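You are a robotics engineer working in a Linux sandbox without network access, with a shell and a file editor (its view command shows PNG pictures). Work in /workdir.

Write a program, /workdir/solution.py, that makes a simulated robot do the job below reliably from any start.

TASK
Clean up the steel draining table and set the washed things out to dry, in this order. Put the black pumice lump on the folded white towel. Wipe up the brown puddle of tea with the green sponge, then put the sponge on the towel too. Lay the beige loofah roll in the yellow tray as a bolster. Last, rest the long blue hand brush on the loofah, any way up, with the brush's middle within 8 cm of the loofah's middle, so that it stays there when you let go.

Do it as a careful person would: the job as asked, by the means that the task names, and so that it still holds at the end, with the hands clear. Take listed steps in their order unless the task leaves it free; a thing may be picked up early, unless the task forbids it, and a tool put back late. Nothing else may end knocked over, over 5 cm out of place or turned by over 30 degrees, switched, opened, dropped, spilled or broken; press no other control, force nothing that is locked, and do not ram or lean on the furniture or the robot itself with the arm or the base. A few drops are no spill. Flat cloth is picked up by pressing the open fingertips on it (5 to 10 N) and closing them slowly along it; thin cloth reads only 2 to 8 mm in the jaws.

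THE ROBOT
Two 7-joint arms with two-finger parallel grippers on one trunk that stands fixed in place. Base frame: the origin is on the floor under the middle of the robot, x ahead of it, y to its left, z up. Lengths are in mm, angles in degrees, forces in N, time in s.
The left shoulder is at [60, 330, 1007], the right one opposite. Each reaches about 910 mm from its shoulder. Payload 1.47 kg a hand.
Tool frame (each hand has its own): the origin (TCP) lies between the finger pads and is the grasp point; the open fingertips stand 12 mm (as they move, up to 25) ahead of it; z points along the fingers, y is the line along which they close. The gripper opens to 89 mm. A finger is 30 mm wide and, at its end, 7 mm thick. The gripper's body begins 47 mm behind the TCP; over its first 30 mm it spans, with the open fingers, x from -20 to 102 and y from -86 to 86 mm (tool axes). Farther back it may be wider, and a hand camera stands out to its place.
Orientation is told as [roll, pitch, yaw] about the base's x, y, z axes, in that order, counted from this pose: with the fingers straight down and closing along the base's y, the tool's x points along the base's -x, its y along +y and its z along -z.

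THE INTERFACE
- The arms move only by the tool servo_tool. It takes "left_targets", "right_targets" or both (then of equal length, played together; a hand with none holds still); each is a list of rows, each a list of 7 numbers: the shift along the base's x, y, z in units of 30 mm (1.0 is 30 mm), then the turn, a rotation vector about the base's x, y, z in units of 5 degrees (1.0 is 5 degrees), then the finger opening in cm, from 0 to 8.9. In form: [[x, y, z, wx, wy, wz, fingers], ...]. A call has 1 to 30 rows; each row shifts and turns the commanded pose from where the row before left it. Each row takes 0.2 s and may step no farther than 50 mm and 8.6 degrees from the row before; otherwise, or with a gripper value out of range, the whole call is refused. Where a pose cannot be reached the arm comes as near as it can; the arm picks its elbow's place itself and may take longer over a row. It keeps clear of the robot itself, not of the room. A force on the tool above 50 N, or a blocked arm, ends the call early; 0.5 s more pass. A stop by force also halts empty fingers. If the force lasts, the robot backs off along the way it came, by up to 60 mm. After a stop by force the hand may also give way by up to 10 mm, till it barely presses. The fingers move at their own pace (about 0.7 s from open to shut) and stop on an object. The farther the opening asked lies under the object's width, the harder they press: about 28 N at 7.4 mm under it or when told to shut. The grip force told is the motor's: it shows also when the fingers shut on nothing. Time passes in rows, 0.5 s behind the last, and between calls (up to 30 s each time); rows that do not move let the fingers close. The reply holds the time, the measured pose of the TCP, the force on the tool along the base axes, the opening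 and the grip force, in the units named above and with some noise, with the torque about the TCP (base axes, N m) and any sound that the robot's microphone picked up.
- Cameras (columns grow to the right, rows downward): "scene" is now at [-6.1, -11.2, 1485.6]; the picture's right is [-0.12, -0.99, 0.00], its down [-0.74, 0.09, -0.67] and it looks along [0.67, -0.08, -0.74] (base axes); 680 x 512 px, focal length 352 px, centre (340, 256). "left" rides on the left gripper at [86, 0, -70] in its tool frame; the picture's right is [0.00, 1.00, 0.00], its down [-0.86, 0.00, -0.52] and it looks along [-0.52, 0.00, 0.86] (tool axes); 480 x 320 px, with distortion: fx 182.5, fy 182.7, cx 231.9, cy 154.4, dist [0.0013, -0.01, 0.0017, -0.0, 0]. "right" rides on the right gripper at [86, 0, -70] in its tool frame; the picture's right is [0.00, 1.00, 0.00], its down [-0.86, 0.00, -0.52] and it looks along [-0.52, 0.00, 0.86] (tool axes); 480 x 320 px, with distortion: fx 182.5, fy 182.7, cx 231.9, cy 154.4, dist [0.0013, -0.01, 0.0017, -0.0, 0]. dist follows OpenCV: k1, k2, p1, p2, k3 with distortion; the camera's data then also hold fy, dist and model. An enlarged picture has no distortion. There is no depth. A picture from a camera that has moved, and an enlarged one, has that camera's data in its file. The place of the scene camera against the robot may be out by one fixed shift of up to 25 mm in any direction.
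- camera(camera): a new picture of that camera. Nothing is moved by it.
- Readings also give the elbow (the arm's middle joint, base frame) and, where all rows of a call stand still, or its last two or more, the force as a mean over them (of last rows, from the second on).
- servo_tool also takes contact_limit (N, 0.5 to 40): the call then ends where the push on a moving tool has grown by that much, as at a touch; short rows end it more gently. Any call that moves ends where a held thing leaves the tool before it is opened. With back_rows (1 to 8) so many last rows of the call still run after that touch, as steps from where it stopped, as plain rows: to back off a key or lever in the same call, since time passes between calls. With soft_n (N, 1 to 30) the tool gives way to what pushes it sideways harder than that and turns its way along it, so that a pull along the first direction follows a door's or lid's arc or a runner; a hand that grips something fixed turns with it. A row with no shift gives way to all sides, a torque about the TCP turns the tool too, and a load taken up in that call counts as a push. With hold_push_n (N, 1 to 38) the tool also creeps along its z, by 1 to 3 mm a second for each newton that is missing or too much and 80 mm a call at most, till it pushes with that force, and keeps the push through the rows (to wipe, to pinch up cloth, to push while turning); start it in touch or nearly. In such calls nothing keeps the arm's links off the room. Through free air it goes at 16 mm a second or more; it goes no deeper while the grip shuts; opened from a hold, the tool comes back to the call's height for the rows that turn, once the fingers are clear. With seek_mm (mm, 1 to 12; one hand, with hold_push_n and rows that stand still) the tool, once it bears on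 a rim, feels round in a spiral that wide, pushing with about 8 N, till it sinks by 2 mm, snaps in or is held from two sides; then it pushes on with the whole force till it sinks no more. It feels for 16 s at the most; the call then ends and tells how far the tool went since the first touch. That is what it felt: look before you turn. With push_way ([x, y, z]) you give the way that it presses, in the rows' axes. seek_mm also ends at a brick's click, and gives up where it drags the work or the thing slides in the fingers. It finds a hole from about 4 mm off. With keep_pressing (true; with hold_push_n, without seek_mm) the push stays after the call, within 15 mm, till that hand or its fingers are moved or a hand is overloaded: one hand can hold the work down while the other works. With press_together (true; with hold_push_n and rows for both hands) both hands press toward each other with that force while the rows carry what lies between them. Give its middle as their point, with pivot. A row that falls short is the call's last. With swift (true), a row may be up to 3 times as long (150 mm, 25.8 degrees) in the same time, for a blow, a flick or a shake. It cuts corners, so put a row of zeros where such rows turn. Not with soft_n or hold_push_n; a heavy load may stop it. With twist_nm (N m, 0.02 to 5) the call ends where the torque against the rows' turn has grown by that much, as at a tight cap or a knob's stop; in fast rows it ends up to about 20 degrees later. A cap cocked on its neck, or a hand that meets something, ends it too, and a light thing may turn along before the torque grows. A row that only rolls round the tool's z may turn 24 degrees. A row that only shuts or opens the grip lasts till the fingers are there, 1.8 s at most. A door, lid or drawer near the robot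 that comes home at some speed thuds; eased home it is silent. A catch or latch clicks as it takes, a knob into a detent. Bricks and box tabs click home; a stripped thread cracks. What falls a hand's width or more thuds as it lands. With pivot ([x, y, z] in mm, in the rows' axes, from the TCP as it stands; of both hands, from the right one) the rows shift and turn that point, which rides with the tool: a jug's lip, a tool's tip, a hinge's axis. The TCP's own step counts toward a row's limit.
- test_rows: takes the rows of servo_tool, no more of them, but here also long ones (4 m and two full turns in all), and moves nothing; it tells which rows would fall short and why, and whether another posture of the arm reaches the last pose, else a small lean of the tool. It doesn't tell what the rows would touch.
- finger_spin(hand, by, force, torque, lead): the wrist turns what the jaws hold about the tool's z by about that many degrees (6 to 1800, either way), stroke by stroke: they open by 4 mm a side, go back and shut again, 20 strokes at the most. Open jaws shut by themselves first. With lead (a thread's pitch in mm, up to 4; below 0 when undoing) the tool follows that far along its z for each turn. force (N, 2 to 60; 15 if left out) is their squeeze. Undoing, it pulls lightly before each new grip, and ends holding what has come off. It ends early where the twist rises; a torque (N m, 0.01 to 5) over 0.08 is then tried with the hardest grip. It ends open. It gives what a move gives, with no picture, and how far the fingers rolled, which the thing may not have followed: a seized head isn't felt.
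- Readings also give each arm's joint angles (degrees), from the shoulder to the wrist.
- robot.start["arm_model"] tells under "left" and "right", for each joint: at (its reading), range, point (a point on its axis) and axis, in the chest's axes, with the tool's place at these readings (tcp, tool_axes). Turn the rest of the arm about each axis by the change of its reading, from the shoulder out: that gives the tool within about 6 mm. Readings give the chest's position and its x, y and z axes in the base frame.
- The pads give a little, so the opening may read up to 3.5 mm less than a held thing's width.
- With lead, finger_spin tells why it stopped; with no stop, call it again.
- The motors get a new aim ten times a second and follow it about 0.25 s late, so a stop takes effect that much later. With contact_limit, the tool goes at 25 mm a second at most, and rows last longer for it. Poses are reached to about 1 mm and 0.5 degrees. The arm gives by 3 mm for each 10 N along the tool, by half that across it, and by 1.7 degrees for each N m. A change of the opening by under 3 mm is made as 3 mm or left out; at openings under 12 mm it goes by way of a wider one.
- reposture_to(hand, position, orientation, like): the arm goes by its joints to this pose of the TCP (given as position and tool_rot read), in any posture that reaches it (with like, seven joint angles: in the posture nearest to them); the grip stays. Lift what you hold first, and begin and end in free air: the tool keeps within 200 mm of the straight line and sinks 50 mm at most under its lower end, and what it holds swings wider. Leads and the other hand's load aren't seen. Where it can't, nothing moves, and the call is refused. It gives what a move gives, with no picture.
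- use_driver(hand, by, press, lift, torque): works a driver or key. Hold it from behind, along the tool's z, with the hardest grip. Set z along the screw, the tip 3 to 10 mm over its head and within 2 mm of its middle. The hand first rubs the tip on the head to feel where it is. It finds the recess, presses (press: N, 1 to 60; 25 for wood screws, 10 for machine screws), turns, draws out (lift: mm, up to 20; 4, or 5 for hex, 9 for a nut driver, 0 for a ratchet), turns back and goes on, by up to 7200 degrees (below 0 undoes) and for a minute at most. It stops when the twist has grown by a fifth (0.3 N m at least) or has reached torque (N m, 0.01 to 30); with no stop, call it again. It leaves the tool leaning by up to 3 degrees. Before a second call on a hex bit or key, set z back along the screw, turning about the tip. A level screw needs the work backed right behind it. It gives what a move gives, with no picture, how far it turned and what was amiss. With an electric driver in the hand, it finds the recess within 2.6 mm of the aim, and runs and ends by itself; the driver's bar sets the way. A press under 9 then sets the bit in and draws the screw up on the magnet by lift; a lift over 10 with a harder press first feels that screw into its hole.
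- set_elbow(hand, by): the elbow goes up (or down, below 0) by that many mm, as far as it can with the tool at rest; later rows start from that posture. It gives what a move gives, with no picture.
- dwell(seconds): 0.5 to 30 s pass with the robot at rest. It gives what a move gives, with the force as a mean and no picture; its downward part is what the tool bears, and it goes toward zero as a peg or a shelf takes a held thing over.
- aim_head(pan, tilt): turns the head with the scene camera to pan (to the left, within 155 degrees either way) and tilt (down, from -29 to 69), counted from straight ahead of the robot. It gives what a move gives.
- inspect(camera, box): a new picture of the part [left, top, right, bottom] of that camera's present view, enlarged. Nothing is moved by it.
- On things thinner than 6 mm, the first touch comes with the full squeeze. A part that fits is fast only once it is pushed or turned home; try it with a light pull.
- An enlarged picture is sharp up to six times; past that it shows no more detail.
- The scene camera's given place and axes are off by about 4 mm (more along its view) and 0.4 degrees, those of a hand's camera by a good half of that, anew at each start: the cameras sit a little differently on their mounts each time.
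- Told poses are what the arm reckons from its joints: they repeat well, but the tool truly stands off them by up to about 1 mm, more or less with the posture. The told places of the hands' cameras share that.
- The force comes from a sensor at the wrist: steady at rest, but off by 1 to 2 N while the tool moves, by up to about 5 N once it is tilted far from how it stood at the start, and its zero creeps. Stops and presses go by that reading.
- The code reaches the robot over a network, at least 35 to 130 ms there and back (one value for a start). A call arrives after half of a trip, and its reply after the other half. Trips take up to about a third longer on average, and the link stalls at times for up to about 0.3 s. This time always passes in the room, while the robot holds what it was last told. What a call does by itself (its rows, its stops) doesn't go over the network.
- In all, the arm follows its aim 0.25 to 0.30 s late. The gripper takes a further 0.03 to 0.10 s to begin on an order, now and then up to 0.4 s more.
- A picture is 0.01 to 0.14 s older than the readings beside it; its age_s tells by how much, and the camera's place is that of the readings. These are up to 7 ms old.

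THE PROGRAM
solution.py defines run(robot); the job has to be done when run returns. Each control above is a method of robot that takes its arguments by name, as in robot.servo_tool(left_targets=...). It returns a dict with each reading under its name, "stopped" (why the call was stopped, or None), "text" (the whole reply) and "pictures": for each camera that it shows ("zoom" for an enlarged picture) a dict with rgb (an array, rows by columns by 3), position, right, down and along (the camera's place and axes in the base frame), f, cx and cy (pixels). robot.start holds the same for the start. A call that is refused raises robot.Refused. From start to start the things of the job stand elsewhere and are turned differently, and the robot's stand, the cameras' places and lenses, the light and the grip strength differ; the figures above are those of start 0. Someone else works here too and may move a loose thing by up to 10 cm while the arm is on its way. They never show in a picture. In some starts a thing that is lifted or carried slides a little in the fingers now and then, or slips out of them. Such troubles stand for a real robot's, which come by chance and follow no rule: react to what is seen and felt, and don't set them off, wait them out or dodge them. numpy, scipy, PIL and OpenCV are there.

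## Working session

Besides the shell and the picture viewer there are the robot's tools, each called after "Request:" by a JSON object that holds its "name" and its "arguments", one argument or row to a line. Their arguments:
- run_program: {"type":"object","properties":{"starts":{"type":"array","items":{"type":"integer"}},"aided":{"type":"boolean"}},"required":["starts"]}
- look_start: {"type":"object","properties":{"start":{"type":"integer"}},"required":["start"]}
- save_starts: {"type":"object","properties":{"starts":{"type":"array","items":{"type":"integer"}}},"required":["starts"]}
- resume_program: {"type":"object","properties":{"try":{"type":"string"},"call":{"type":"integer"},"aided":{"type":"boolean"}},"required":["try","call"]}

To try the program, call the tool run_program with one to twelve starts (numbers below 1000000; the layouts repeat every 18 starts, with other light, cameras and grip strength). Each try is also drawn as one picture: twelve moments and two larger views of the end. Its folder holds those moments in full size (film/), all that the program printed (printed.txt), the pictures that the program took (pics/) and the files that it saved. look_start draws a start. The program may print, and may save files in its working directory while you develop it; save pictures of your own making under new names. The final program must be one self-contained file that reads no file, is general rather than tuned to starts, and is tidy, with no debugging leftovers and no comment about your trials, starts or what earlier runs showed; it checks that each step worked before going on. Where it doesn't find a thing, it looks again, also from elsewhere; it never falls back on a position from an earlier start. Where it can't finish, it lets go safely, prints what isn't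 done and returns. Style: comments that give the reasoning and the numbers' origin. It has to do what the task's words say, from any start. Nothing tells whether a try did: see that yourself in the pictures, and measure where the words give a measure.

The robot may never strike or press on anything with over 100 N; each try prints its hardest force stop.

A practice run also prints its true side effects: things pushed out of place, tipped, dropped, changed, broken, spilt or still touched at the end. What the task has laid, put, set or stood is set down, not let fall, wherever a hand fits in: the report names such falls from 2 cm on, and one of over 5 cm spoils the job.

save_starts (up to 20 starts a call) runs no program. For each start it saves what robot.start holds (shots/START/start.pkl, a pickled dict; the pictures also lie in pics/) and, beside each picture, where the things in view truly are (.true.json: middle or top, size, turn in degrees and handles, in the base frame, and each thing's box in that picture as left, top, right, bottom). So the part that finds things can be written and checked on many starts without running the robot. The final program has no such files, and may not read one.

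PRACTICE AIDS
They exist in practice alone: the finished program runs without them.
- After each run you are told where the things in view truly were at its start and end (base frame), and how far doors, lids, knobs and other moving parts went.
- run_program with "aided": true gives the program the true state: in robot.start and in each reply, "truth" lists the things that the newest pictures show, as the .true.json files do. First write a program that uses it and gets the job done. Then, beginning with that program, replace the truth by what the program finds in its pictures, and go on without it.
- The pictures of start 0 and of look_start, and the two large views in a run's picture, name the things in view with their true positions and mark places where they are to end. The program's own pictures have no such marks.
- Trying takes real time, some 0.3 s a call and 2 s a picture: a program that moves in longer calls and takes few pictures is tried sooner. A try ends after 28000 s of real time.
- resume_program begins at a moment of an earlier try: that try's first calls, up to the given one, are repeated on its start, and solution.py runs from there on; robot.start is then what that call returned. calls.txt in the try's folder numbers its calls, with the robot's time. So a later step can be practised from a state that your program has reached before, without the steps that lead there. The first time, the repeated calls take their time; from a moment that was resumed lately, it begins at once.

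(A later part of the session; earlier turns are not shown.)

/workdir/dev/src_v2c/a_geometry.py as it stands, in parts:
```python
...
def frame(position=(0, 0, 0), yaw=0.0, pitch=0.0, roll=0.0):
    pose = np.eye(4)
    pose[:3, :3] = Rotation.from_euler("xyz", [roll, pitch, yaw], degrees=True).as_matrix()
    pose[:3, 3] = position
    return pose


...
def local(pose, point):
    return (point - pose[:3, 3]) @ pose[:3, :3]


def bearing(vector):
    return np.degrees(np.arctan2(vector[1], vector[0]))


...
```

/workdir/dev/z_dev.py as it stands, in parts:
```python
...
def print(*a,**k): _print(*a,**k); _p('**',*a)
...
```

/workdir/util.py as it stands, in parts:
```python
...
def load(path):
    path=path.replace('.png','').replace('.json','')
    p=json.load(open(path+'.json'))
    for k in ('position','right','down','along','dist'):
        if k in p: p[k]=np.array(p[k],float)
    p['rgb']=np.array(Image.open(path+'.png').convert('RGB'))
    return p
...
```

```bash
cd /workdir; cat src/c_vision.py src/d_world.py
```

```text
# ---------------------------------------------------------------------------------------------------
# Seeing
# ---------------------------------------------------------------------------------------------------

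def band(value, limits, soft):
    """+1 well inside the limits, 0 on them, -1 well outside."""
    return np.clip(np.minimum(value - limits[0], limits[1] - value) / soft, -1, 1)


class View:
    """One picture, free of distortion and colour cast, with what the robot hides in it marked."""

    def __init__(self, picture, in_the_way, shift):
        rgb, f = picture["rgb"], picture["f"]
        self.lens = np.array([[f, 0, picture["cx"] - 0.5], [0, picture.get("fy", f), picture["cy"] - 0.5], [0, 0, 1]])
        if "dist" in picture:
            rgb = cv2.undistort(rgb, self.lens, np.asarray(picture["dist"], float))
        self.axes = np.array([picture["right"], picture["down"], picture["along"]], float)
        self.position = np.asarray(picture["position"], float) + shift
        self.size = np.array(rgb.shape[1::-1])
        self.clear = rgb.any(2)
        self.hide(in_the_way)

        # Ratios of the channels do not depend on the shading. The steel, the tiles and the sink are grey
        # and fill most of any view, so the commonest ratio is the colour cast. The 8 tames dark noise.
        log = np.log(cv2.GaussianBlur(rgb.astype(np.float32), (0, 0), 0.7) + 8)
        chroma = log[..., [0, 2]] - log[..., [1]]
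        sample = chroma[self.clear & (log[..., 1] > np.log(60)) & (log.max(2) < np.log(245))][::5]
        cast = np.zeros(2, np.float32)
        for radius in (0.25, 0.15, 0.1, 0.05, 0.05):
            near = sample[np.linalg.norm(sample - cast, axis=1) < radius]
            cast = np.median(near, 0) if len(near) else cast
        self.chroma, self.light = chroma - cast, log[..., 1]
        self.saturation = np.linalg.norm(self.chroma, axis=2)
        self.hue = wrap(np.degrees(np.arctan2(self.chroma[..., 0], -self.chroma[..., 1])) + 90) - 90

    def hide(self, solids):
        self.clear &= self.mask(solids, grow=2) == 0

    def set_table(self, table):
        """Mark the table top and measure brightness against its bare steel (the part without glare)."""
        self.on_table = self.mask([carried(table, ROOM[0].skin * (1, 1, 0))]) > 0
        steel = self.light[self.on_table & self.clear & (self.saturation < 0.1)]
        self.brightness = self.light - np.percentile(steel if len(steel) > 200 else self.light, 25)
        self.matches = {}

    def project(self, points):
        seen = (np.asarray(points) - self.position) @ self.axes.T
        seen[..., 2] = np.maximum(seen[..., 2], 15)
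        return (seen / seen[..., 2:] @ self.lens.T)[..., :2]

    def unproject(self, pixels, height):
        """Where the lines of sight through these pixels reach a height."""
        rays = np.c_[pixels, np.ones(len(pixels))] @ np.linalg.inv(self.lens).T @ self.axes
        return self.position + rays * (height - self.position[2]) / np.minimum(rays[:, 2:], -1e-3)

    def scale(self, point):
        """Millimetres for each pixel at a point."""
        return max((point - self.position) @ self.axes[2], 50) / self.lens[0, 0]

    def outlines(self, solids):
        solids = [points for points in solids if ((points - self.position) @ self.axes[2]).max() > 20]
        return [cv2.convexHull(self.project(points).astype(np.float32))[:, 0] for points in solids]

    def mask(self, solids, grow=0):
        mask = fill(self.outlines(solids), np.zeros(2, int), self.size)
        return cv2.dilate(mask, np.ones((2 * grow + 1,) * 2, np.uint8))

    def match(self, colour):
        """From +1 where a pixel has the colour to -1 where it has not."""
        if colour not in self.matches:
            self.matches[colour] = np.minimum.reduce([
                band(self.hue, colour.hue, 1.7 / (self.saturation + 0.01)),    # pale colours have a vague hue
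                band(self.saturation, colour.saturation, 0.06),
                band(self.brightness, np.log(colour.brightness), 0.2)]).astype(np.float32)
        return self.matches[colour]


def fill(outlines, low, high):
    """The pixels from low to high that lie within any of the outlines (drawn to a sixteenth of a pixel)."""
    mask = np.zeros((high - low)[::-1], np.uint8)
    for outline in outlines:
        cv2.fillConvexPoly(mask, np.round((outline - low) * 16).astype(np.int32), 1, shift=4)
    return mask


def skins(boxes, pose):
    return [carried(pose, box.skin) for box in boxes]


def covering(name, pose):
    return skins(SHAPES[name].solid + [STRAY_BRISTLES] * (name == "brush"), pose)


def underside(name, pose):
    return np.vstack(skins(SHAPES[name].solid, pose))[:, 2].min()


def find_table(view):
    """The rectangle of the table's size, round the sponge or tray, that has the most contrast on its sides."""
    cell = 6.0
    steps = np.arange(-200, 1400, cell), np.arange(-1000, 1000, cell)
    grid = np.stack([*np.meshgrid(*steps, indexing="ij"), np.full((len(steps[0]), len(steps[1])), TOP)], -1)
    vivid = (view.saturation > 0.35) & ((np.abs(view.hue + 40) < 20) | (np.abs(view.hue - 25) < 8))
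    layers = np.dstack([view.light, 3 * view.chroma, vivid]).astype(np.float32)
    layers[~view.clear] = np.nan
    depth, width = np.round(TABLE / cell).astype(int)

    def best_at(yaw):
        points = carried(frame(yaw=yaw), grid)
        plan = cv2.remap(layers, view.project(points).astype(np.float32), None, cv2.INTER_LINEAR,
                         borderValue=(np.nan,) * 4)
        score = 0
        for axis, length, reach in ((0, width, depth // 2), (1, depth, width // 2)):
            change = np.roll(plan[..., :3], -1, axis) - np.roll(plan[..., :3], 1, axis)
            # Hidden parts count as a middling edge; the camera's unknown shift may scale the plan by 4 %.
            edge = np.nan_to_num(np.minimum(np.linalg.norm(change, axis=2), 0.3), nan=0.1)
            edge = cv2.blur(edge, (length, 1) if axis == 0 else (1, length))
            edge = cv2.dilate(edge, np.ones((5, 1) if axis == 0 else (1, 5), np.uint8))
            score = score + np.roll(edge, reach, axis) + np.roll(edge, -reach, axis)
        things = cv2.blur(np.nan_to_num(plan[..., 3]), (width, depth))
        facing = (grid[..., 0] > TABLE[0] / 2) & (np.abs(grid[..., 1]) < TABLE[1] / 2)   # robot at its front
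        score = (score + np.minimum(things, 0.08) * 4) * (things > 0.01) * facing
        best = np.unravel_index(np.argmax(cv2.GaussianBlur(score, (0, 0), 1.5)), score.shape)
        return score[best], yaw, points[best]

    _, yaw, _ = max(map(best_at, range(-80, 81, 2)), key=lambda found: found[0])
    score, yaw, middle = max(map(best_at, yaw + np.arange(-2, 2.1, 0.5)), key=lambda found: found[0])
    return frame(middle, yaw), score


# fit: how much of the outline's visible area has the thing's colour, from -1 to 1.
# seen: how much of the outline is visible in the best of the views.
Sighting = namedtuple("Sighting", "pose fit seen")
FREEDOMS = ("x", "y", "z", "roll", "pitch", "yaw")
ON_THE_FLAT = ("x", "y", "yaw")


def within(view, evidence, solids, excused=()):
    """The evidence within the solids' outline, the number of pixels with any, and the visible share of
    the outline. Before the excused solids the right colour counts half and a wrong one not at all."""
    outlines = view.outlines(solids)
    if not outlines:
        return 0, 0, 0
    corners = np.vstack(outlines)
    low = np.clip(corners.min(0), 0, view.size).astype(int)
    high = np.clip(corners.max(0) + 2, 0, view.size).astype(int)
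    if (high <= low).any():
        return 0, 0, 0
    inside = fill(outlines, low, high) > 0
    evidence = evidence[low[1]:high[1], low[0]:high[0]][inside]
    counts = np.where(fill(view.outlines(excused), low, high)[inside], 0.5 * (evidence > 0), evidence != 0)
    share = np.count_nonzero(evidence) / max(sum(map(cv2.contourArea, outlines)), 1)
    return (evidence * counts).sum(), counts.sum(), min(share, 1)


class Fitter:
    """Lays a thing's outline over the pixels of its colour in several views at once."""

    # Things that account for pixels which have another thing's colour, or which hide it.
    MISLEADING = {"loofah": ["brush"], "tray": ["brush"], "pumice": ["dispenser", "cup"], "towel": ["pumice"],
                  "soap": ["brush"]}

    def __init__(self, name, views, others):
        self.name, self.shape, self.views, self.evidence = name, SHAPES[name], views, []
        self.half_length = np.abs(self.shape.painted[0]).max()
        self.tray = others.get("tray")
        for view in views:
            evidence = view.match(self.shape.colour).copy()
            if name == "pumice" and self.tray is not None:      # against yellow, its edges are not bluish
                evidence = np.where(view.mask(covering("tray", self.tray)[-1:]), view.match(SOOT), evidence)
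            # What may stand in front of the thing says nothing about it.
            for cover in {GREEN, BLUE, CYAN} | ({BEIGE} if name == "tray" else set()):
                if cover != self.shape.colour:
                    evidence[(view.match(cover) > 0) & (evidence < 0)] = 0
            for other in set(self.MISLEADING.get(name, [])) & set(others):
                evidence[view.mask(covering(other, others[other]), grow=2) > 0] = 0
            if name in ("towel", "pumice"):      # off the table there are white tiles and dark corners
                beyond = ~view.on_table
                if "towel" in others:
                    beyond &= view.mask(covering("towel", shifted(others["towel"], 30 * UP))) == 0
                evidence[beyond & (evidence > 0)] = 0
            self.evidence.append(evidence * view.clear)

    def excused(self, camera, pose):
        """Where a camera may see other colours within the outline: the brush's bristles in front of its
        block, the dark holes in the loofah's end, and the walls of the tray in front of the loofah."""
        def between(boxes, holder):
            ends = local(holder, np.array([camera, pose[:3, 3]]))
            return skins([box for box in boxes if np.prod((ends - box.middle) @ box.middle) < 0], holder)

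        if self.name == "brush" and local(pose, camera)[2] < 0:
            return skins([BRISTLES], pose)
        if self.name == "loofah":
            return between(LOOFAH_ENDS, pose) + ([] if self.tray is None else between(TRAY_WALLS, self.tray))
        return []

    def sums(self, pose):
        """What `within` tells, for each view."""
        solids = [carried(pose, points) for points in self.shape.painted]
        return np.array([within(view, evidence, solids, self.excused(view.position, pose))
                         for view, evidence in zip(self.views, self.evidence)])

    def weights(self, pose):
        """Square millimetres for each pixel at table height, so that near and far views count alike."""
        return np.array([min(view.scale(view.unproject(view.project(pose[None, :3, 3]), TOP)[0]),
                             1.5 * view.scale(pose[:3, 3])) ** 2 for view in self.views])

    def area(self, pose, weights=None):
        """Square millimetres of the right colour within the outline, less those of wrong ones."""
        return self.sums(pose)[:, 0] @ (self.weights(pose) if weights is None else weights)

    def merit(self, pose, floor):
        """For choosing between stances and heights. The brush's blue alone looks much the same whichever way
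        up it is, and anything looks much the same lower down the line of sight, where it cuts into others."""
        merit = self.area(pose)
        if self.name == "brush":
            merit += 0.3 * self.weights(pose) @ [
                within(view, np.maximum(view.match(STRAW), 0) * view.clear, skins([BRISTLES], pose))[0]
                for view in self.views]
        spine = carried(pose, np.outer((-0.7, 0, 0.7), (self.half_length, 0, 0)))
        sunk = max(floor(point) or TOP for point in spine) > underside(self.name, pose) + 10
        return merit - sunk * abs(merit) / 2

    def judge(self, pose):
        sums = self.sums(pose)
        evidence, visible, _ = self.weights(pose) @ sums
        return Sighting(pose, evidence / max(visible, 1), sums[:, 2].max())

    def refine(self, pose, free=ON_THE_FLAT, step=8.0, trust=1.0, price=2.0, roll=0.0):
        """Pattern search in some of the six freedoms. It goes by the thing's own axes (levelled if it lies
        on the flat, else rolled as given), since a step off a long thing's axis costs more than it can gain.
        A price for each millimetre keeps ends that are hidden or hard to see where they were."""
        weights = self.weights(pose) * trust
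        best = self.area(pose, weights)
        while step > 0.3:
            before = best
            axes = frame(yaw=bearing(pose[:3, 0])) if free == ON_THE_FLAT else pose @ frame(roll=roll)
            for index, sign in product(map(FREEDOMS.index, free), (1, -1)):
                move, moved = axes[:3, index % 3] * sign * step, pose.copy()
                if index < 3:
                    moved[:3, 3] += move
                else:       # a turn that moves the thing's ends by the step
                    moved[:3, :3] = cv2.Rodrigues(move / self.half_length)[0] @ pose[:3, :3]
                score = self.area(moved, weights)
                if score > best + price * step:
                    pose, best = moved, score
            if best == before:
                step /= 2
        return self.judge(pose)

    def search(self, floor):
        """Try every stance and turn at the strongest patches of the colour. floor(point) is the height
        of what a thing would lie on there, or None off the table."""
        patch = self.shape.painted[0].mean(0)
        size = np.median(np.ptp(self.shape.painted[0], axis=0))
        seeds = [[] for _ in self.shape.stances]      # the likeliest poses for each stance
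        height = self.shape.stances[0][2, 3] + patch[2]
        for view, evidence in zip(self.views, self.evidence):
            sigma = max(0.3 * size / view.scale(view.unproject([view.size / 2], TOP)[0]), 2)
            density = cv2.GaussianBlur(np.maximum(evidence, 0), (0, 0), sigma)
            peaks = np.argwhere((density == cv2.dilate(density, np.ones((9, 9), np.uint8))) & (density > 0.12))
            peaks = peaks[np.argsort(-density[tuple(peaks.T)]), ::-1][:60]
            spots = [(pixel, level) for pixel, level in product(peaks, LEVEL.values())
                     if floor(view.unproject([pixel], level + height)[0]) == level]
            for (pixel, level), (lying, kept) in product(spots[:6], zip(self.shape.stances, seeds)):
                turns = []
                for yaw in range(0, self.shape.period, 15):
                    pose = frame(level * UP, yaw) @ lying
                    middle = carried(pose, [patch])[0]
                    pose = shifted(pose, view.unproject([pixel], middle[2])[0] - middle)
                    turns.append((self.area(pose), pose))
                kept.extend(sorted(turns, key=lambda entry: -entry[0])[:3])
        found = [self.refine(pose, step=16) for kept in seeds
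                 for _, pose in sorted(kept, key=lambda entry: -entry[0])[:6]]
        return max((sighting for sighting in found if floor(sighting.pose[:3, 3])),
                   key=lambda sighting: self.merit(sighting.pose, floor), default=None)


def camera_shift(camera, pairs):
    """The shift of the head's camera that brings the places where it sees things on to those where the
    hands' cameras see them. Raising the camera draws every place towards it."""
    rows, gaps = [], []
    for by_head, by_hand in pairs:
        sight = by_head - camera
        rows.append(np.c_[np.eye(2), -sight[:2] / sight[2]])
        gaps.append((by_hand - by_head)[:2])
    rows, gaps, trust = np.array(rows), np.array(gaps), np.ones(len(pairs))
    for _ in range(10):     # a pair is good to about 4 mm; one that is far off has been moved or mistaken
        weighted = rows * trust[:, None, None]
        shift = np.linalg.solve(np.einsum("nij,nik->jk", weighted, rows) + np.eye(3) * (4 / 15) ** 2,
                                np.einsum("nij,ni->j", weighted, gaps))
        trust = 1 / (1 + (np.linalg.norm(rows @ shift - gaps, axis=1) / 6) ** 2)
    return shift




def turn_between(name, a, b):
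    """The angle between two poses of a thing, apart from turns that leave its look the same."""
    return min(apart(a, frame(yaw=yaw) @ b)[1] for yaw in range(0, 360, SHAPES[name].period))


class World:
    """Where the table, the things and the tea are believed to be."""

    def __init__(self, table):
        self.table = table
        self.poses = {}
        self.fresh = set()               # the things that the latest look confirmed
        self.exact = set()               # the things whose poses were measured from close by
        self.wet = np.zeros((0, 3))      # points of the puddle

    def on_table(self, points, margin=0.0):
        return (np.abs(local(self.table, points)[..., :2]) < TABLE / 2 - margin).all()

    def over(self, name, points, margin=0.0):
        """Whether points lie within the footprint of the towel, the tray or the loofah."""
        half = np.abs(SHAPES[name].painted[0]).max(0)[:2]
        return name in self.poses and (np.abs(local(self.poses[name], points)[..., :2]) < half - margin).all()

    def near_tea(self, points, margin):
        return (np.linalg.norm(self.wet[::7, None, :2] - points[:, :2], axis=-1) < margin).any()

    def floor(self, point, name=None):
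        """The height of what a thing would lie on at a point, or None off the table."""
        if name == "brush" and self.over("tray", point, -10):      # it is longer than the tray
            return LEVEL["loofah" if self.over("loofah", point, -10) else "rim"]
        for bearer in ("towel", "tray"):
            if name not in ("towel", "tray", "dispenser") and self.over(bearer, point, 10):
                return LEVEL[bearer]
        return TOP if self.on_table(point, -15) else None

    def lose(self, name):
        self.poses.pop(name, None)
        self.fresh.discard(name)
        self.exact.discard(name)

    def assume(self, name, pose):
        """Take a pose from the hand that holds the thing."""
        self.lose(name)
        self.poses[name] = pose

    def stance_of(self, name):
        return max(SHAPES[name].stances, key=lambda lying: lying[2, :3] @ self.poses[name][2, :3])

    def update(self, views, held=None):
        """Look for everything that is not in hand. The first view is the head's."""
        self.fresh = set()
        for name in SHAPES:
            if name != held:
                self.locate(name, views[:1] if name in HEAD_ONLY else views)
            if name == "towel" and name not in self.poses:      # a shoulder may hide it; a rough place will do
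                self.locate(name, views)

    def locate(self, name, views):
        """Follow a thing from where it was, and search the whole table for it too: it may have been moved."""
        fitter, floor = Fitter(name, views, self.poses), partial(self.floor, name=name)
        best = fitter.search(floor)
        there = fitter.judge(self.poses[name]) if name in self.poses else None
        if there:
            followed = fitter.refine(there.pose)
            if best is None or fitter.merit(best.pose, floor) < 1.08 * fitter.merit(followed.pose, floor):
                best = followed
            if not self.outweighs(best, there):
                best = there
        if best and name in ("sponge", "loofah", "brush"):
            best = self.propped_up(fitter, best)
        if not best or best.fit < 0.45 or best.seen < 0.4:
            if there and there.seen > 0.5 and there.fit < -0.3 and name not in BYSTANDERS:
                self.lose(name)
            return

        # A hand's camera within 330 mm is good to 3 mm; a view from afar overrules that only plainly.
        pose = self.facing_the_room(best.pose) if name == "dispenser" else best.pose
        close = [share > 0.7 and np.linalg.norm(pose[:3, 3] - view.position) < 330
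                 for view, (_, _, share) in zip(views, fitter.sums(pose))]
        if any(close):
            pose = fitter.refine(pose, trust=np.where(close, 1, 0.2)).pose
            self.exact.add(name)
        elif name in self.exact and self.much_the_same(name, best._replace(pose=pose), views[0]):
            pose = there.pose
        else:
            self.exact.discard(name)
        self.poses[name] = pose
        self.fresh.add(name)

    def much_the_same(self, name, sighting, view):
        """The head's camera may be 14 mm out, or 25 on what is small and dark or half hidden. It cannot tell
        a thing's height at all, so places are compared at the same height on its line of sight."""
        known = self.poses[name]
        place = view.unproject(view.project(sighting.pose[None, :3, 3]), known[2, 3])[0]
        return np.linalg.norm(place - known[:3, 3]) < (25 if name == "pumice" or sighting.seen < 0.8 else 14) \
            and (name in ("pumice", "cup") or turn_between(name, sighting.pose, known) < 10)

    @staticmethod
    def outweighs(new, old):
        """The less is seen of a thing's old place, the more it takes to show that it has left: a hidden
        thing's mirror image in the steel would draw it away. Nobody moves a thing by over 100 mm."""
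        if old.seen > 0.8:
            return new.fit > old.fit + 0.03
        if old.seen > 0.4:
            return new.fit > max(old.fit + 0.2, 0.6) and new.seen > 0.4
        return new.fit > 0.7 and new.seen > 0.7 and apart(new.pose, old.pose)[0] < 130

    def propped_up(self, fitter, flat):
        """A thing that has been dropped may lean on another, and the brush rocks on the loofah by a few
        degrees. It takes two views to tell. A slight tilt anywhere else is an error of the fit."""
        def in_two_views(sighting):
            return np.count_nonzero(fitter.sums(sighting.pose)[:, 2] > 0.4) >= 2

        if flat.fit > 0.7 or not in_two_views(flat):
            return flat
        free = fitter.refine(flat.pose, FREEDOMS, step=16)
        rocks = fitter.name == "brush" and self.over("tray", flat.pose[:3, 3], -10)
        plainly = free.fit > flat.fit + 0.15 and (rocks or not nearly(free.pose, flat.pose, 12, 10))
        return free if plainly and in_two_views(free) and underside(fitter.name, free.pose) > TOP - 10 else flat

    def facing_the_room(self, pose):
        """The spout looks the same from both ends; the dispenser's body is at the end by the wall."""
        if pose[:3, 0] @ self.table[:3, 0] > 0:
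            return pose
        return pose @ frame(SPOUT.middle * (2, 2, 0), 180)

    def tea(self, view):
        """The patches of tea in a view, plainest first, and the part of the table that the view shows.
        Both are points on the table top, 2 mm apart. The outer 24 mm are left out: the edge is rounded and
        known to 10 mm only, and the face below it can look as brown as tea."""
        steps = [np.arange(-size / 2 + 24, size / 2 - 24, 2.0) for size in TABLE]
        grid = carried(self.table, np.stack(np.meshgrid(*steps, [0.0], indexing="ij"), -1)[:, :, 0])
        covered = view.mask([points for name, pose in self.poses.items()
                             for points in covering(name, pose)], grow=4) > 0
        layers = np.dstack([view.chroma[..., 0] - view.chroma[..., 1], view.light, view.clear & ~covered])
        plan = cv2.remap(layers.astype(np.float32), view.project(grid).astype(np.float32), None, cv2.INTER_LINEAR)
        warmth, light, bare = cv2.GaussianBlur(plan[..., 0], (0, 0), 0.7), plan[..., 1], plan[..., 2] > 0.99

        # An opening with a 100 mm disc takes a puddle away and leaves the tint of the steel round it.
        disc, square = cv2.getStructuringElement(cv2.MORPH_ELLIPSE, (51, 51)), np.ones((7, 7), np.uint8)
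        rise = warmth - cv2.morphologyEx(np.where(bare, warmth, 0.7).astype(np.float32), cv2.MORPH_OPEN, disc)
        patches = []
        for level in (0.09, 0.13, 0.18, 0.24):
            _, labels, stats, _ = cv2.connectedComponentsWithStats(((rise > level) & bare).astype(np.uint8))
            for label in np.flatnonzero(stats[1:, cv2.CC_STAT_AREA] >= 6) + 1:
                # The steel mirrors the yellow things in the same brown, but softly and no darker than
                # itself. Within 6 mm of its edge, tea makes it darker by about 0.33 (as a logarithm).
                patch = (labels == label).astype(np.uint8)
                outside, inside = cv2.dilate(patch, square) > patch, cv2.erode(patch, square) < patch
                step = np.median(light[outside]) - np.median(light[inside])
                if 0.15 < step < 0.55:
                    patches.append((step ** 2 * inside.sum(), patch > 0))
        taken, found = np.zeros_like(bare), []
        for _, patch in sorted(patches, key=lambda entry: -entry[0]):
            if not taken[patch].any():
                taken |= patch
                found.append(grid[patch])
        return found, grid[bare]

    def recheck_tea(self, view):
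        """What is left of the puddle or has been smeared from it. A part that is hidden is still wet."""
        patches, bare = self.tea(view)
        hidden = cKDTree(bare).query(self.wet)[0] > 3
        self.wet = np.vstack([self.wet[hidden], *(patch for patch in patches if self.near_tea(patch, 30))])
```

```bash
cd /workdir; cat dev/t46.py; cat dev/z_dev.py; ls runs | tail -30; ls /tmp/new2.txt; cat dev/p1.py
```

```text
# after-release looks and close looks at the brush: estimate against truth
exec(open('/workdir/dev/rp.py').read())
import re
part=int(sys.argv[1])
for k,d in enumerate(sorted(glob.glob('/workdir/runs/04[2-9]*/rec.pkl')+glob.glob('/workdir/runs/05*/rec.pkl'))):
    if k%2!=part: continue
    n=d.split('/')[-2]
    try: r=Run(n)
    except Exception: continue
    prev=None
    for L in r.R['looks']:
        if 'after' not in L: continue
        TB,TL=L['truth'].get('brush'),L['truth'].get('loofah'); P=L['poses']
        kind='exam' if L.get('exam')=='brush' else 'release' if prev and prev['held']=='brush' and not L['held'] and 'exam' not in L else None
        prev=L
        if not kind or 'brush' not in P or 'loofah' not in P or 'tray' not in P: continue
        w=World(L['table']); w.poses=dict(P)
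        if not w.over('tray',P['brush'][:3,3],-10): continue
        V=[r.view(c,L['shift'],L['table']) for c in (L['calls'] if kind=='exam' else range(L['call']+1,L['call']+1+L['n']))]
        w.exact={'loofah','tray'}; w.update(V)
        if 'brush' not in w.poses or 'loofah' not in w.poses: print(n,L['call'],kind,'lost',TB and TB[0]); continue
        B=w.poses['brush']; Q=w.poses['loofah']; Q=frame(Q[:3,3],bearing(Q[:3,0]))
        f=Fitter('brush',V,w.poses)
        print(n,L['call'],kind,'true z',TB and TB[0][2],'est',local(Q,B[:3,3]).round().astype(int),'moved',local(frame(P['brush'][:3,3],bearing(Q[:3,0])),B[:3,3]).round().astype(int),'fit %.2f'%f.judge(B).fit,'' if 'brush' in w.fresh else 'STALE',flush=True)


# ======================= development wrapper (not part of the final program) =======================
import re, pickle, time, traceback, functools
_KEY={'pumice l':'pumice','folded h':'towel','sponge':'sponge','loofah':'loofah','hand bru':'brush','dosing c':'cup','laundry ':'soap'}
def _things(truths):
    T={}
    for t in truths:
        n=t['name']
        if n.startswith('pocket finds tray'):
            c=list(t.get('top',t.get('centre'))); c[2]=880; T['tray']=(c,t['yaw'],0)
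        elif n=='sensor soap dispenser': T['dispenser']=(t['centre'],t['yaw']+90,0)
        elif n=='sponge' and 'corners' in t:
            C=np.array(t['corners']); e=max([C[1]-C[0],C[2]-C[1]],key=np.linalg.norm); T['sponge']=(t['centre'],bearing(e),0)
        elif n[:8] in _KEY: T[_KEY[n[:8]]]=(t['centre'],t.get('yaw',0),t.get('tilt',0))
    return T
class _Rec:
    def __init__(self,robot):
        self._r=robot; self.start=robot.start; self.Refused=robot.Refused; self.log=[]; self.truth={}; self.t=0; self.pics=0; self.lines=[]; self.looks=[]; self.press=0
    def __getattr__(self,n):
        def f(**kw):
            r=getattr(self._r,n)(**kw)
            k=dict(r); k['pictures']={c:{a:b for a,b in p.items() if a!='rgb'} for c,p in r.get('pictures',{}).items()}
            self.log.append((n,kw,k)); self.t=r.get('time_s',self.t)
            if r.get('pictures'): self.pics+=1; self.truth.update(_things(r.get('truth',[])))
            m=re.search(r'hardest press of base, trunk or arm so far: ([0-9.]+)',r.get('text',''))
            if m and float(m.group(1))>self.press+0.5: self.press=float(m.group(1)); _p('  PRESS',self.press)
            if r.get('stopped') and 'as much as was asked' not in r['stopped']: _p('  STOP',r['stopped'][:200])
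            return r
        return f
_R=[None]
def _p(*a): _R[0].lines.append(' '.join(['[%3d %5.1f]'%(len(_R[0].log),_R[0].t),*map(str,a)]))
_print=print
def print(*a,**k): _print(*a,**k); _p('**',*a)
def _d(T): return '(%.0f,%.0f,%.0f)'%tuple(T[:3,3])
def _wrap(cls,name,before=None,after=None):
    f=getattr(cls,name)
    @functools.wraps(f)
    def g(self,*a,**k):
        if before: before(self,*a,**k)
        r=f(self,*a,**k)
        if after: after(self,r,*a,**k)
        return r
    setattr(cls,name,g)
def _upd(w,r,views,held=None):
    out=[]; T=_R[0].truth; last=getattr(w,'_last',{})
    for n in SHAPES:
        if n not in w.poses: out.append(n[:3]+'--'); continue
        P=w.poses[n]; tag=n[:3]+('' if n in w.fresh else '#' if n==held else '?')
        if n in T:
            d=P[:3,3]-T[n][0]; dy=wrap(bearing(P[:3,0])-T[n][1],SHAPES[n].period) if n not in('cup','pumice') else 0
            big=np.abs(d).max()>5 or abs(dy)>4 or n==held
            out.append(tag+('(%.0f,%.0f,%.0f|%.0f)'%(*d,dy) if big else ''))
            if n in last and np.abs(np.subtract(last[n],T[n][0])).max()>4 and n!=held: out[-1]+='->%s'%(np.round(T[n][0]).astype(int).tolist())
        else:
            mv=n not in last or np.abs(last[n]-P[:3,3]).max()>6
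            out.append(tag+(_d(P)+'%.0f'%bearing(P[:3,0]) if mv else ''))
    w._last={n:(np.array(T[n][0]) if n in T else w.poses[n][:3,3].copy()) for n in w.poses}
    _p('  see',len(views),' '.join(out))
_wrap(World,'update',after=_upd)
def _h(h,P):
    T=P@h.grip.tool; return '%s[x%.0f w%.0f lean%.0f st%.0f tw%.0f b%.0f]'%(h.hand[0].upper(),h.grip.tool[0,3],h.grip.width,lean(T),*reach_of(h.hand,T))
_wrap(Planner,'route',after=lambda s,r,*a,**k:_p('route',s.name,'%.1f'%r.cost,*([] if r.hold is None else [_h(r.hold,s.world.poses[s.name])]+([r.goal.bearer,_h(r.hold,r.goal.pose),_d(r.goal.pose)] if r.goal else ['meet'+_d(r.meeting)+'%.0f'%bearing(r.meeting[:3,0]),_h(r.hold,r.meeting),_h(r.taker,r.meeting)]))))
_wrap(Body,'fingers',after=lambda s,r,h,o,step=0:_p('  fingers',h,'%.0f -> %.1f, %.1f N'%(o,s.width(h),s.state[h+'_grasp_force']),_d(s.tool(h))))
_wrap(Worker,'touch_down',after=lambda s,r,tool:_p('  touch gap %.1f'%(s.body.tool(s.hold.hand)[2,3]-tool[2,3])))
_wrap(World,'tea',after=lambda s,r,v:_p('  tea',[(len(p),*local(s.table,p.mean(0))[:2].round().astype(int).tolist()) for p in r[0]]))
def _lookb(s,*hands):
    _R[0].looks.append(dict(pic=_R[0].pics,call=len(_R[0].log),state={k:v for k,v in s.body.state.items() if k not in('pictures','truth')},shift=s.body.head_shift.copy(),table=s.world.table,poses=dict(s.world.poses),held=s.held,hold=s.hold and (s.hold.hand,tuple(s.hold.grip))))
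def _looka(s,r,*hands): _R[0].looks[-1].update(n=len(r),after=dict(s.world.poses),truth=dict(_R[0].truth))
_wrap(Worker,'look',_lookb,_looka)
def _ridge(s,goal):
    T=_R[0].truth.get('loofah'); P=s.ridge
    if goal.bearer=='loofah' and T and P is not None: _p('  ridge along %.1f lateral %.1f yaw %.1f'%(*local(frame(T[0],T[1]),P[:3,3])[:2],wrap(bearing(P[:3,0])-T[1],180)))
_wrap(Worker,'put',_ridge)
def _exa(s,r,name): _R[0].looks.append(dict(call=len(_R[0].log),exam=name,calls=[i for i,l in enumerate(_R[0].log,1) if l[0] in('camera','inspect')][-3:],held=None,shift=s.body.head_shift.copy(),table=s.world.table,poses=s._before,after=dict(s.world.poses),truth=dict(_R[0].truth)))
def _exb(s,name): s._before=dict(s.world.poses); _p('  EXAMINE',name)
_wrap(Worker,'examine',_exb,_exa)
_wrap(Body,'unfold',after=lambda s,r,h,g:_p('  UNFOLD',h,s.state[h+'_joint angles']))
def _tb(s,views): s._g=s.hold.grip.tool
def _ta(s,r,views):
    d=apart(s._g,s.hold.grip.tool)
    if d[0]>0.1 or d[1]>0.1: _p('  slid %.1f mm %.1f deg'%d)
_wrap(Worker,'track_held',_tb,_ta)
_run=run
def run(robot):
    _R[0]=rec=_Rec(robot); t=time.process_time()
    try: _run(rec)
    except Exception: print(traceback.format_exc())
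    finally:
        print('cpu %.0f s, sim %.0f s, %d calls'%(time.process_time()-t,rec.t,len(rec.log)))
        if 'replay' not in vars(robot):
            open('trace.txt','w').write('\n'.join(rec.lines)+'\n')
            st=dict(robot.start); st['pictures']={}
            pickle.dump(dict(start=st,log=rec.log,looks=rec.looks),open('rec.pkl','wb'))
050_start105
050_start107
050_start108
050_start109
050_start110
050_start111
050_start112
050_start113
050_start114
050_start115
050_start116
050_start117
051_start109
052_start109
052_start110
052_start111
052_start112
053_start107
053_start109
053_start118
053_start119
053_start120
053_start121
054_start120
055_start107
055_start120
055_start121
055_start122
055_start123
055_start124
/tmp/new2.txt
exec(open('/workdir/dev/dv.py').read())
import lay,time
def mkworld(T):
    W=true_table(T); w=World(W)
    T=dict(T)
    if 'soap' not in T: T['soap']=(carried(W,[(190,20,18)])[0],bearing(W[:3,0])-90)
    if 'dispenser' not in T: T['dispenser']=(carried(W,[(160,260,78)])[0],bearing(W[:3,0])-90)
    for n,(c,y) in T.items():
        w.poses[n]=frame((c[0],c[1],860),y+(90 if n=='dispenser' else 0))@SHAPES[n].stances[0]
    g=np.array([(x,y,0) for x in range(-42,43,2) for y in range(-33,34,2) if (x/42)**2+(y/33)**2<1])
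    w.wet=carried(W,g+(-197,48,0))
    return w
def gdesc(h,P):
    T=P@h.grip.tool; s,t,b=reach_of(h.hand,T)
    return '%s[x%.0f w%.0f lean%.0f st%.0f tw%.0f b%.0f]'%(h.hand[0].upper(),h.grip.tool[0,3],h.grip.width,np.degrees(np.arccos(-T[2,2])),s,t,b)
def ppath(w,name,h,a,b):
    load=placed(inverse(h.grip.tool),thing_balls(name))
    p=Planner(w,name).path(h.hand,a,b,reach_of(h.hand,a)[1],h.grip.width,load,[])
    return 'NOPATH' if p is None else 'p%d/%d'%(len(p),max(q[2,3] for q in p))
def go(w,name,goals,via=None):
    hold=None
    for leg in range(9):
        t=time.time(); P=Planner(w,name); G=goals(); r=P.route(G,hold,via=via); t=' %.1fs'%(time.time()-t)
        if r.cost==NEVER: print('   ',name,'NO ROUTE',t); return
        if not hold:
            print('   ',name,'%.1f'%r.cost,gdesc(r.hold,w.poses[name]),'take%.1f/%d'%P.taking(r.hold),t,end=' | '); hold=r.hold
            at=shifted(w.poses[name]@hold.grip.tool,50*UP)
            if via is not None:
                L=P.strokes(hold,w.wet); print('lanes',[len(l) for l in L],end=' | '); w.wet=w.wet[:0]; via=None
        elif r.meeting is not None:
            print(ppath(w,name,hold,at,r.meeting@hold.grip.tool),'MEET %.1f %s yaw%.0f %s %s'%(r.cost,r.meeting[:3,3].round(),bearing(r.meeting[:3,0]),gdesc(hold,r.meeting),gdesc(r.taker,r.meeting)),t,end=' | ')
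            hold=r.taker._replace(grip=r.taker.grip._replace(cost=r.taker.grip.cost)); w.poses[name]=r.meeting; at=r.meeting@hold.grip.tool
        else:
            print(ppath(w,name,hold,at,shifted(r.goal.pose@hold.grip.tool,HOVER*UP)),r.goal.bearer,gdesc(hold,r.goal.pose),'leave%.1f'%P.leaving(hold,r.goal),r.goal.pose[:3,3].round(),t)
            w.poses[name]=r.goal.pose; hold=None
            if r.goal.bearer!='table': return
if __name__=='__main__':
  print({n:len(grips(n)) for n in ('pumice','sponge','loofah','brush')},len(hand_balls(89)))
  for k,T in lay.layouts().items():
    if sys.argv[1:] and str(k) not in sys.argv[1:]: continue
    print(k); w=mkworld(T)
    go(w,'pumice',lambda:on_towel(w,'pumice'))
    go(w,'sponge',lambda:on_towel(w,'sponge'),via=np.array([frame(w.wet.mean(0)+16*UP,y) for y in range(0,360,30)]))
    go(w,'loofah',lambda:in_tray(w))
    go(w,'brush',lambda:on_loofah(w.poses['loofah']))
```

```bash
cd /workdir; (timeout 550 python3 dev/t46.py 0 > /tmp/t46a.txt 2>&1 &) ; timeout 550 python3 dev/t46.py 1 > /tmp/t46b.txt 2>&1; sleep 15; cat /tmp/t46a.txt /tmp/t46b.txt | sort | cut -c1-140
```

```text
042_start55 123 release true z 914.0 est [14 95 24] moved [ -6  56 -36] fit 0.85 
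042_start58 125 release true z 954.0 est [-14   2  59] moved [18  1  0] fit 0.75 
042_start60 131 release true z 954.0 est [-30  -1  60] moved [ 1 -1  0] fit 0.73 
042_start61 132 release true z 952.0 est [34  2 60] moved [2 2 0] fit 0.68 
042_start62 124 release true z 954.0 est [-33   0  60] moved [-1  0  0] fit 0.81 
042_start63 124 release true z 951.0 est [-42  -1  59] moved [-10  -1   0] fit 0.81 
042_start66 132 release true z 951.0 est [38  2 60] moved [6 3 0] fit 0.52 
042_start71 124 release true z 954.0 est [-33  -1  60] moved [-1 -1  0] fit 0.81 
044_start72 137 release true z 954.0 est [-32   3  59] moved [1 0 0] fit 0.77 
044_start73 123 release true z 954.0 est [30 -6 65] moved [-1  3  5] fit 0.90 
044_start74 135 release true z 954.0 est [-17   1  60] moved [15  1  0] fit 0.76 
044_start75 123 release true z 951.0 est [44  1 60] moved [12  2  0] fit 0.80 
044_start75 188 release true z 950.0 est [31  0 60] moved [0 0 0] fit 0.32 STALE
044_start75 200 exam true z 950.0 est [89  2 36] moved [0 0 0] fit 0.32 STALE
044_start75 220 exam true z 950.0 est [53  0 59] moved [ 0 16 23] fit 0.86 
044_start75 287 release true z 951.0 est [41  2 59] moved [10  2  0] fit 0.60 
044_start77 137 release true z 954.0 est [-32  -1  60] moved [ 4 -3  0] fit 0.90 
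044_start81 117 release true z 951.0 est [-61  -1  43] moved [-23   2 -16] fit 0.89 
044_start81 125 exam true z 951.0 est [-44  -1  60] moved [18 -1 17] fit 0.83 
044_start82 179 release true z 954.0 est [-32  -4  59] moved [-1 -2  0] fit 0.79 
044_start83 118 release true z 954.0 est [-20   3  60] moved [6 0 0] fit 0.88 
044_start85 139 release true z 954.0 est [30  4 60] moved [-4  0  0] fit 0.74 
044_start86 120 release true z 952.0 est [31  6 59] moved [-4 -2  0] fit 0.68 
044_start87 118 release true z 954.0 est [-29  -1  60] moved [6 4 0] fit 0.91 
044_start88 120 release true z 951.0 est [-52   0  60] moved [-9 -2  0] fit 0.70 
044_start88 128 exam true z 951.0 est [-50   0  60] moved [2 0 0] fit 0.83 
044_start88 183 release true z 954.0 est [-33  -4  60] moved [ 0 -2  0] fit 0.84 
045_start1001 118 release true z None est [-27   2  60] moved [5 1 0] fit 0.88 
045_start10010 116 release true z None est [12  0 59] moved [-15  -2   0] fit 0.75 
045_start11011 142 release true z None est [ 9  7 60] moved [-15   3   0] fit 0.80 
045_start12012 120 release true z None est [-20   5  60] moved [9 3 0] fit 0.72 
045_start2002 119 release true z None est [-19   2  60] moved [9 0 0] fit 0.77 
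045_start3003 121 release true z None est [24  3 59] moved [-7  0  0] fit 0.88 
045_start4004 115 release true z None est [20 -1 60] moved [-6  0  0] fit 0.83 
045_start5005 124 release true z None est [25 -9 62] moved [-4  2  2] fit 0.85 
045_start6006 118 release true z None est [21 -1 60] moved [-7  0  0] fit 0.83 
045_start7007 143 release true z None est [23  3 60] moved [-4  0  0] fit 0.84 
045_start8008 205 release true z None est [-24  -1  60] moved [4 0 0] fit 0.91 
045_start9009 127 release true z None est [-34   6  59] moved [-6  0  0] fit 0.74 
046_start100 276 release true z 954.0 est [-21  -3  60] moved [ 6 -1  0] fit 0.65 
046_start101 161 release true z 954.0 est [-40  -2  60] moved [-5 -2  0] fit 0.90 
046_start102 139 exam true z 923.0 est [-47  52  32] moved [0 0 0] fit 0.73 
046_start102 177 exam true z 923.0 est [-38  48  41] moved [0 0 0] fit 0.75 
046_start102 184 exam true z 923.0 est [-39  45  41] moved [0 0 0] fit 0.73 
046_start102 191 exam true z 923.0 est [-38  46  41] moved [0 0 0] fit 0.74 
046_start102 198 exam true z 923.0 est [-39  45  41] moved [0 0 0] fit 0.73 
046_start102 205 exam true z 923.0 est [-39  44  41] moved [0 0 0] fit 0.73 
046_start102 212 exam true z 923.0 est [-39  44  41] moved [0 0 0] fit 0.74 
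046_start102 219 exam true z 923.0 est [-39  45  41] moved [0 0 0] fit 0.73 
046_start102 226 exam true z 923.0 est [-39  46  41] moved [0 0 0] fit 0.73 
046_start102 233 exam true z 923.0 est [-40  44  41] moved [0 0 0] fit 0.73 
046_start102 240 exam true z 923.0 est [-39  44  41] moved [0 0 0] fit 0.73 
046_start103 159 release true z 954.0 est [20  4 60] moved [-8  0  0] fit 0.72 
046_start104 162 release true z 954.0 est [25  3 60] moved [-3  2  0] fit 0.62 
046_start105 195 release true z 954.0 est [28  0 59] moved [-1  5  0] fit 0.79 
046_start106 136 release true z 952.0 est [-42  -1  60] moved [-13  -1   0] fit 0.74 
050_start107 263 release true z 954.0 est [-35  -9  64] moved [-4 -8  4] fit 0.89 
050_start109 171 release true z 920.0 est [ 84 -70  60] moved [ 52 -44   0] fit 0.55 
050_start109 178 exam true z 920.0 est [ 44 -57  36] moved [-33  16 -24] fit 0.57 
050_start109 479 release true z 914.0 est [ 22 -74  24] moved [ -5 -61 -36] fit 0.69 
050_start109 489 exam true z 914.0 est [ 21 -75  24] moved [-6 -2  0] fit 0.61 
050_start109 610 release true z 914.0 est [ 33 -68  24] moved [  3 -61 -36] fit 0.66 
050_start111 177 release true z 954.0 est [26 -4 60] moved [-3  1  0] fit 0.80 
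050_start112 145 release true z 954.0 est [-23  -1  60] moved [4 0 0] fit 0.75 
050_start113 175 release true z 954.0 est [-28   0  59] moved [0 0 0] fit 0.65 
050_start114 184 release true z 954.0 est [20 -8 60] moved [-7  2  0] fit 0.71 
050_start116 159 release true z 954.0 est [-32   0  60] moved [ 1 -1  0] fit 0.89 
050_start117 196 release true z 954.0 est [25  0 60] moved [-4  0  0] fit 0.61 
052_start109 191 release lost [650.0, 144.0, 930.0]
052_start109 208 exam true z 930.0 est [  6 -61  36] moved [-1 -2  0] fit 0.63 
052_start109 273 release true z 954.0 est [-37   6  60] moved [0 3 0] fit 0.77 
052_start110 208 release true z 954.0 est [15  0 59] moved [-13  -3   0] fit 0.66 
052_start111 233 release true z 952.0 est [33  1 59] moved [5 4 0] fit 0.67 
052_start112 190 release true z 954.0 est [-22   0  59] moved [5 1 0] fit 0.75 
053_start109 142 release true z 914.0 est [22 82 24] moved [ -6  51 -36] fit 0.79 
053_start109 150 exam true z 914.0 est [23 79 24] moved [ 2 -2  0] fit 0.65 
053_start109 257 release true z 954.0 est [13  4 63] moved [-18   2   4] fit 0.91 
053_start118 159 release true z 930.0 est [-20  82  60] moved [ 5 43  0] fit 0.67 
053_start118 167 exam true z 930.0 est [-27  83  60] moved [-5  3  0] fit 0.71 
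053_start118 261 release true z 954.0 est [-24  -4  60] moved [5 2 0] fit 0.54 
053_start119 149 release true z 913.0 est [-35 104  21] moved [ -4  59 -39] fit 0.84 
053_start119 165 exam true z 913.0 est [-41 104  21] moved [0 2 0] fit 0.73 
053_start119 307 release true z 954.0 est [24  3 60] moved [1 0 0] fit 0.73 
053_start120 151 release true z 930.0 est [16 51 59] moved [-15  21   0] fit 0.68 
053_start120 158 exam true z 930.0 est [22 53 40] moved [  5   0 -20] fit 0.88 
053_start121 166 release true z 930.0 est [17  8 51] moved [-11   2  -9] fit 0.82 
055_start107 144 release true z 890.0 est [ -7 228  -4] moved [ 23 191 -64] fit 0.69 
055_start107 196 release true z 954.0 est [-30  13  73] moved [ 4 -2 13] fit 0.89 
055_start107 204 exam true z 954.0 est [-28  16  73] moved [2 3 0] fit 0.58 
055_start107 259 release true z 914.0 est [  4 -59  60] moved [ 35 -53   0] fit 0.75 
055_start107 267 exam true z 914.0 est [-29 -78  23] moved [-32 -21 -36] fit 0.57 
055_start107 278 exam true z 914.0 est [-19 -77  24] moved [8 1 0] fit 0.56 
055_start107 285 exam true z 914.0 est [-22 -77  24] moved [-4 -1  0] fit 0.53 
055_start107 292 exam true z 914.0 est [-28 -77  24] moved [-10  -1   0] fit 0.51 
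055_start107 299 exam true z 914.0 est [-19 -76  24] moved [3 0 0] fit 0.53 
055_start107 306 exam true z 914.0 est [-17 -77  24] moved [0 0 0] fit 0.54 
055_start107 313 exam true z 914.0 est [-18 -76  24] moved [0 1 0] fit 0.53 
055_start107 320 exam true z 914.0 est [-22 -77  24] moved [-4 -1  0] fit 0.52 
055_start107 327 exam true z 914.0 est [-27 -76  24] moved [-3  0  0] fit 0.51 
055_start107 339 exam true z 914.0 est [-25 -76  24] moved [-4  0  0] fit 0.55 
055_start107 346 exam true z 914.0 est [-16 -77  24] moved [8 0 0] fit 0.55 
055_start107 353 exam true z 914.0 est [-20 -77  24] moved [0 0 0] fit 0.54 
055_start120 174 release true z 930.0 est [20 51 60] moved [-9 23  0] fit 0.68 
055_start120 181 exam true z 930.0 est [32 53 36] moved [  7  -1 -24] fit 0.82 
055_start120 223 exam true z 930.0 est [32 54 35] moved [2 2 0] fit 0.83 
055_start120 265 exam true z 930.0 est [29 52 36] moved [3 2 0] fit 0.81 
055_start120 308 exam true z 930.0 est [31 52 36] moved [0 0 0] fit 0.81 
055_start120 352 exam true z 930.0 est [31 53 36] moved [2 1 0] fit 0.82 
055_start120 395 exam true z 930.0 est [31 55 36] moved [1 3 0] fit 0.82 
055_start120 438 exam true z 930.0 est [29 53 35] moved [2 2 0] fit 0.82 
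055_start120 481 exam true z 930.0 est [30 52 36] moved [0 0 0] fit 0.79 
055_start120 524 exam true z 930.0 est [31 54 36] moved [3 2 0] fit 0.83 
055_start120 567 exam true z 930.0 est [28 54 36] moved [2 2 0] fit 0.84 
055_start120 648 exam true z 930.0 est [30 53 35] moved [2 1 0] fit 0.82 
055_start120 691 exam true z 930.0 est [30 53 36] moved [1 1 0] fit 0.80 
055_start121 148 release true z 930.0 est [-19  67  46] moved [ 14  26 -13] fit 0.89 
055_start121 155 exam true z 930.0 est [-19  65  46] moved [-1  0  0] fit 0.84 
055_start121 214 release true z 954.0 est [-28  -2  64] moved [ 1 -6  4] fit 0.89 
055_start122 140 release true z 914.0 est [75 98 60] moved [49 50  5] fit 0.45 
055_start122 147 exam true z 914.0 est [ 23 102  24] moved [-51   3 -37] fit 0.65 
055_start122 231 release true z 930.0 est [-13 -19  51] moved [ 15 -16  -9] fit 0.80 
055_start122 239 exam true z 930.0 est [-17 -19  51] moved [-4 -1  0] fit 0.76 
055_start123 167 release true z 930.0 est [-12  30  60] moved [12 12  0] fit 0.67 
055_start123 174 exam true z 930.0 est [-15  57  36] moved [ -5   2 -24] fit 0.71 
055_start123 185 exam true z 930.0 est [-22  57  36] moved [10  5  1] fit 0.83 
055_start123 195 exam true z 930.0 est [-19  57  36] moved [-3  0  0] fit 0.84 
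055_start123 205 exam true z 930.0 est [-20  57  36] moved [-1  1  0] fit 0.83 
055_start123 215 exam true z 930.0 est [-19  57  36] moved [-1 -1  0] fit 0.82 
055_start123 225 exam true z 930.0 est [-18  57  36] moved [0 2 0] fit 0.83 
055_start123 235 exam true z 930.0 est [-19  55  36] moved [ 0 -2  0] fit 0.82 
055_start123 242 exam true z 930.0 est [-19  57  36] moved [0 2 0] fit 0.84 
055_start123 252 exam true z 930.0 est [-21  57  36] moved [-1  0  0] fit 0.82 
055_start123 262 exam true z 930.0 est [-21  56  36] moved [-1  1  0] fit 0.83 
055_start123 272 exam true z 930.0 est [-20  56  36] moved [-2  1  0] fit 0.81 
055_start123 282 exam true z 930.0 est [-16  55  36] moved [-2  0  0] fit 0.81 
055_start124 150 release true z 930.0 est [-18  47  45] moved [ 13   4 -14] fit 0.78 
055_start124 167 exam true z 930.0 est [-22  54  45] moved [-2  0  0] fit 0.76 
055_start124 288 release true z 878.0 est [ 14 203 -16] moved [-15 130 -72] fit 0.75 
055_start124 348 release true z 954.0 est [-22   7  60] moved [1 2 0] fit 0.83 
```

```bash
cd /workdir; cat > dev/t47.py <<'EOF'
# final looks: recorded offset of the brush from the loofah
exec(open('/workdir/dev/rp.py').read())
import pickle
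out=[]
for d in sorted(glob.glob('/workdir/runs/04[2-9]*/rec.pkl')+glob.glob('/workdir/runs/05*/rec.pkl')):
    R=pickle.load(open(d,'rb')); L=[l for l in R['looks'] if 'after' in l]
    if not L: continue
    L=L[-1]; P=L['after']
    if 'brush' in P and 'loofah' in P:
        Q=frame(P['loofah'][:3,3],bearing(P['loofah'][:3,0])); T=L['truth'].get('brush')
        print(d.split('/')[-2],T and T[0][2],local(Q,P['brush'][:3,3]).round().astype(int))
EOF
python3 dev/t47.py | paste - - | column -t
```

```text
bash: column: command not found
```

```bash
cd /workdir; python3 dev/t47.py | paste - - -
```

```text
042_start55 914.0 [ 22  99 -12]	042_start57 899.0 [ 153 -259    8]	042_start58 954.0 [-15   4  59]
042_start60 954.0 [-30  -1  60]	042_start61 952.0 [34  1 60]	042_start62 954.0 [-33   1  60]
042_start63 951.0 [-34  42  -4]	042_start65 899.0 [-390 -180    8]	042_start66 951.0 [39  1 60]
042_start69 899.0 [-108  303    9]	042_start70 899.0 [-113  300    8]	042_start71 954.0 [-34  -4  60]
044_start72 954.0 [-32   3  59]	044_start73 954.0 [30 -6 65]	044_start74 954.0 [-17   1  60]
044_start75 951.0 [42  3 59]	044_start77 954.0 [-32  -1  60]	044_start81 951.0 [-46   0  60]
044_start82 954.0 [-32  -4  59]	044_start83 954.0 [-20   3  60]	044_start85 954.0 [30  4 60]
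044_start86 952.0 [31  6 59]	044_start87 954.0 [-29  -1  60]	044_start88 954.0 [-33  -4  60]
045_start1001 None [-27   2  60]	045_start10010 None [12  0 59]	045_start11011 None [ 9  7 60]
045_start12012 None [-20   5  60]	045_start2002 None [-19   2  60]	045_start3003 None [24  3 59]
045_start4004 None [20 -1 60]	045_start5005 None [25 -9 62]	045_start6006 None [21 -1 60]
045_start7007 None [23  3 60]	045_start8008 None [-24  -1  60]	045_start9009 None [-34   6  59]
046_start100 954.0 [-21  -6  64]	046_start101 954.0 [-40  -2  60]	046_start102 923.0 [-39  44  41]
046_start103 954.0 [20  4 60]	046_start104 954.0 [25  3 60]	046_start105 954.0 [28  0 59]
046_start106 952.0 [-38  -2  60]	046_start107 890.0 [-103  -92   -6]	049_start101 899.0 [-379 -209    8]
049_start14 878.0 [-56 326  65]	050_start107 954.0 [-35  -9  64]	050_start109 914.0 [ 26 -67  24]
050_start110 899.0 [-130  298    8]	050_start111 954.0 [26 -4 60]	050_start112 954.0 [-23  -1  60]
050_start113 954.0 [-32  -4  59]	050_start114 954.0 [20 -8 60]	050_start115 899.0 [-409 -137    8]
050_start116 954.0 [-32   0  60]	050_start117 954.0 [25  0 60]	052_start109 954.0 [-37   6  60]
052_start110 954.0 [15  0 59]	052_start111 952.0 [35  2 59]	052_start112 954.0 [-22   0  59]
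053_start107 890.0 [-19 156  -4]	053_start109 954.0 [13  4 63]	053_start118 954.0 [-24  -9  64]
053_start119 954.0 [24  3 60]	053_start120 890.0 [  14 -180    0]	053_start121 930.0 [17  8 51]
055_start107 914.0 [-20 -77  24]	055_start120 930.0 [30 53 36]	055_start121 954.0 [-28  -2  64]
055_start122 930.0 [-17 -19  51]	055_start123 930.0 [-16  55  36]	055_start124 954.0 [-22   7  60]
```

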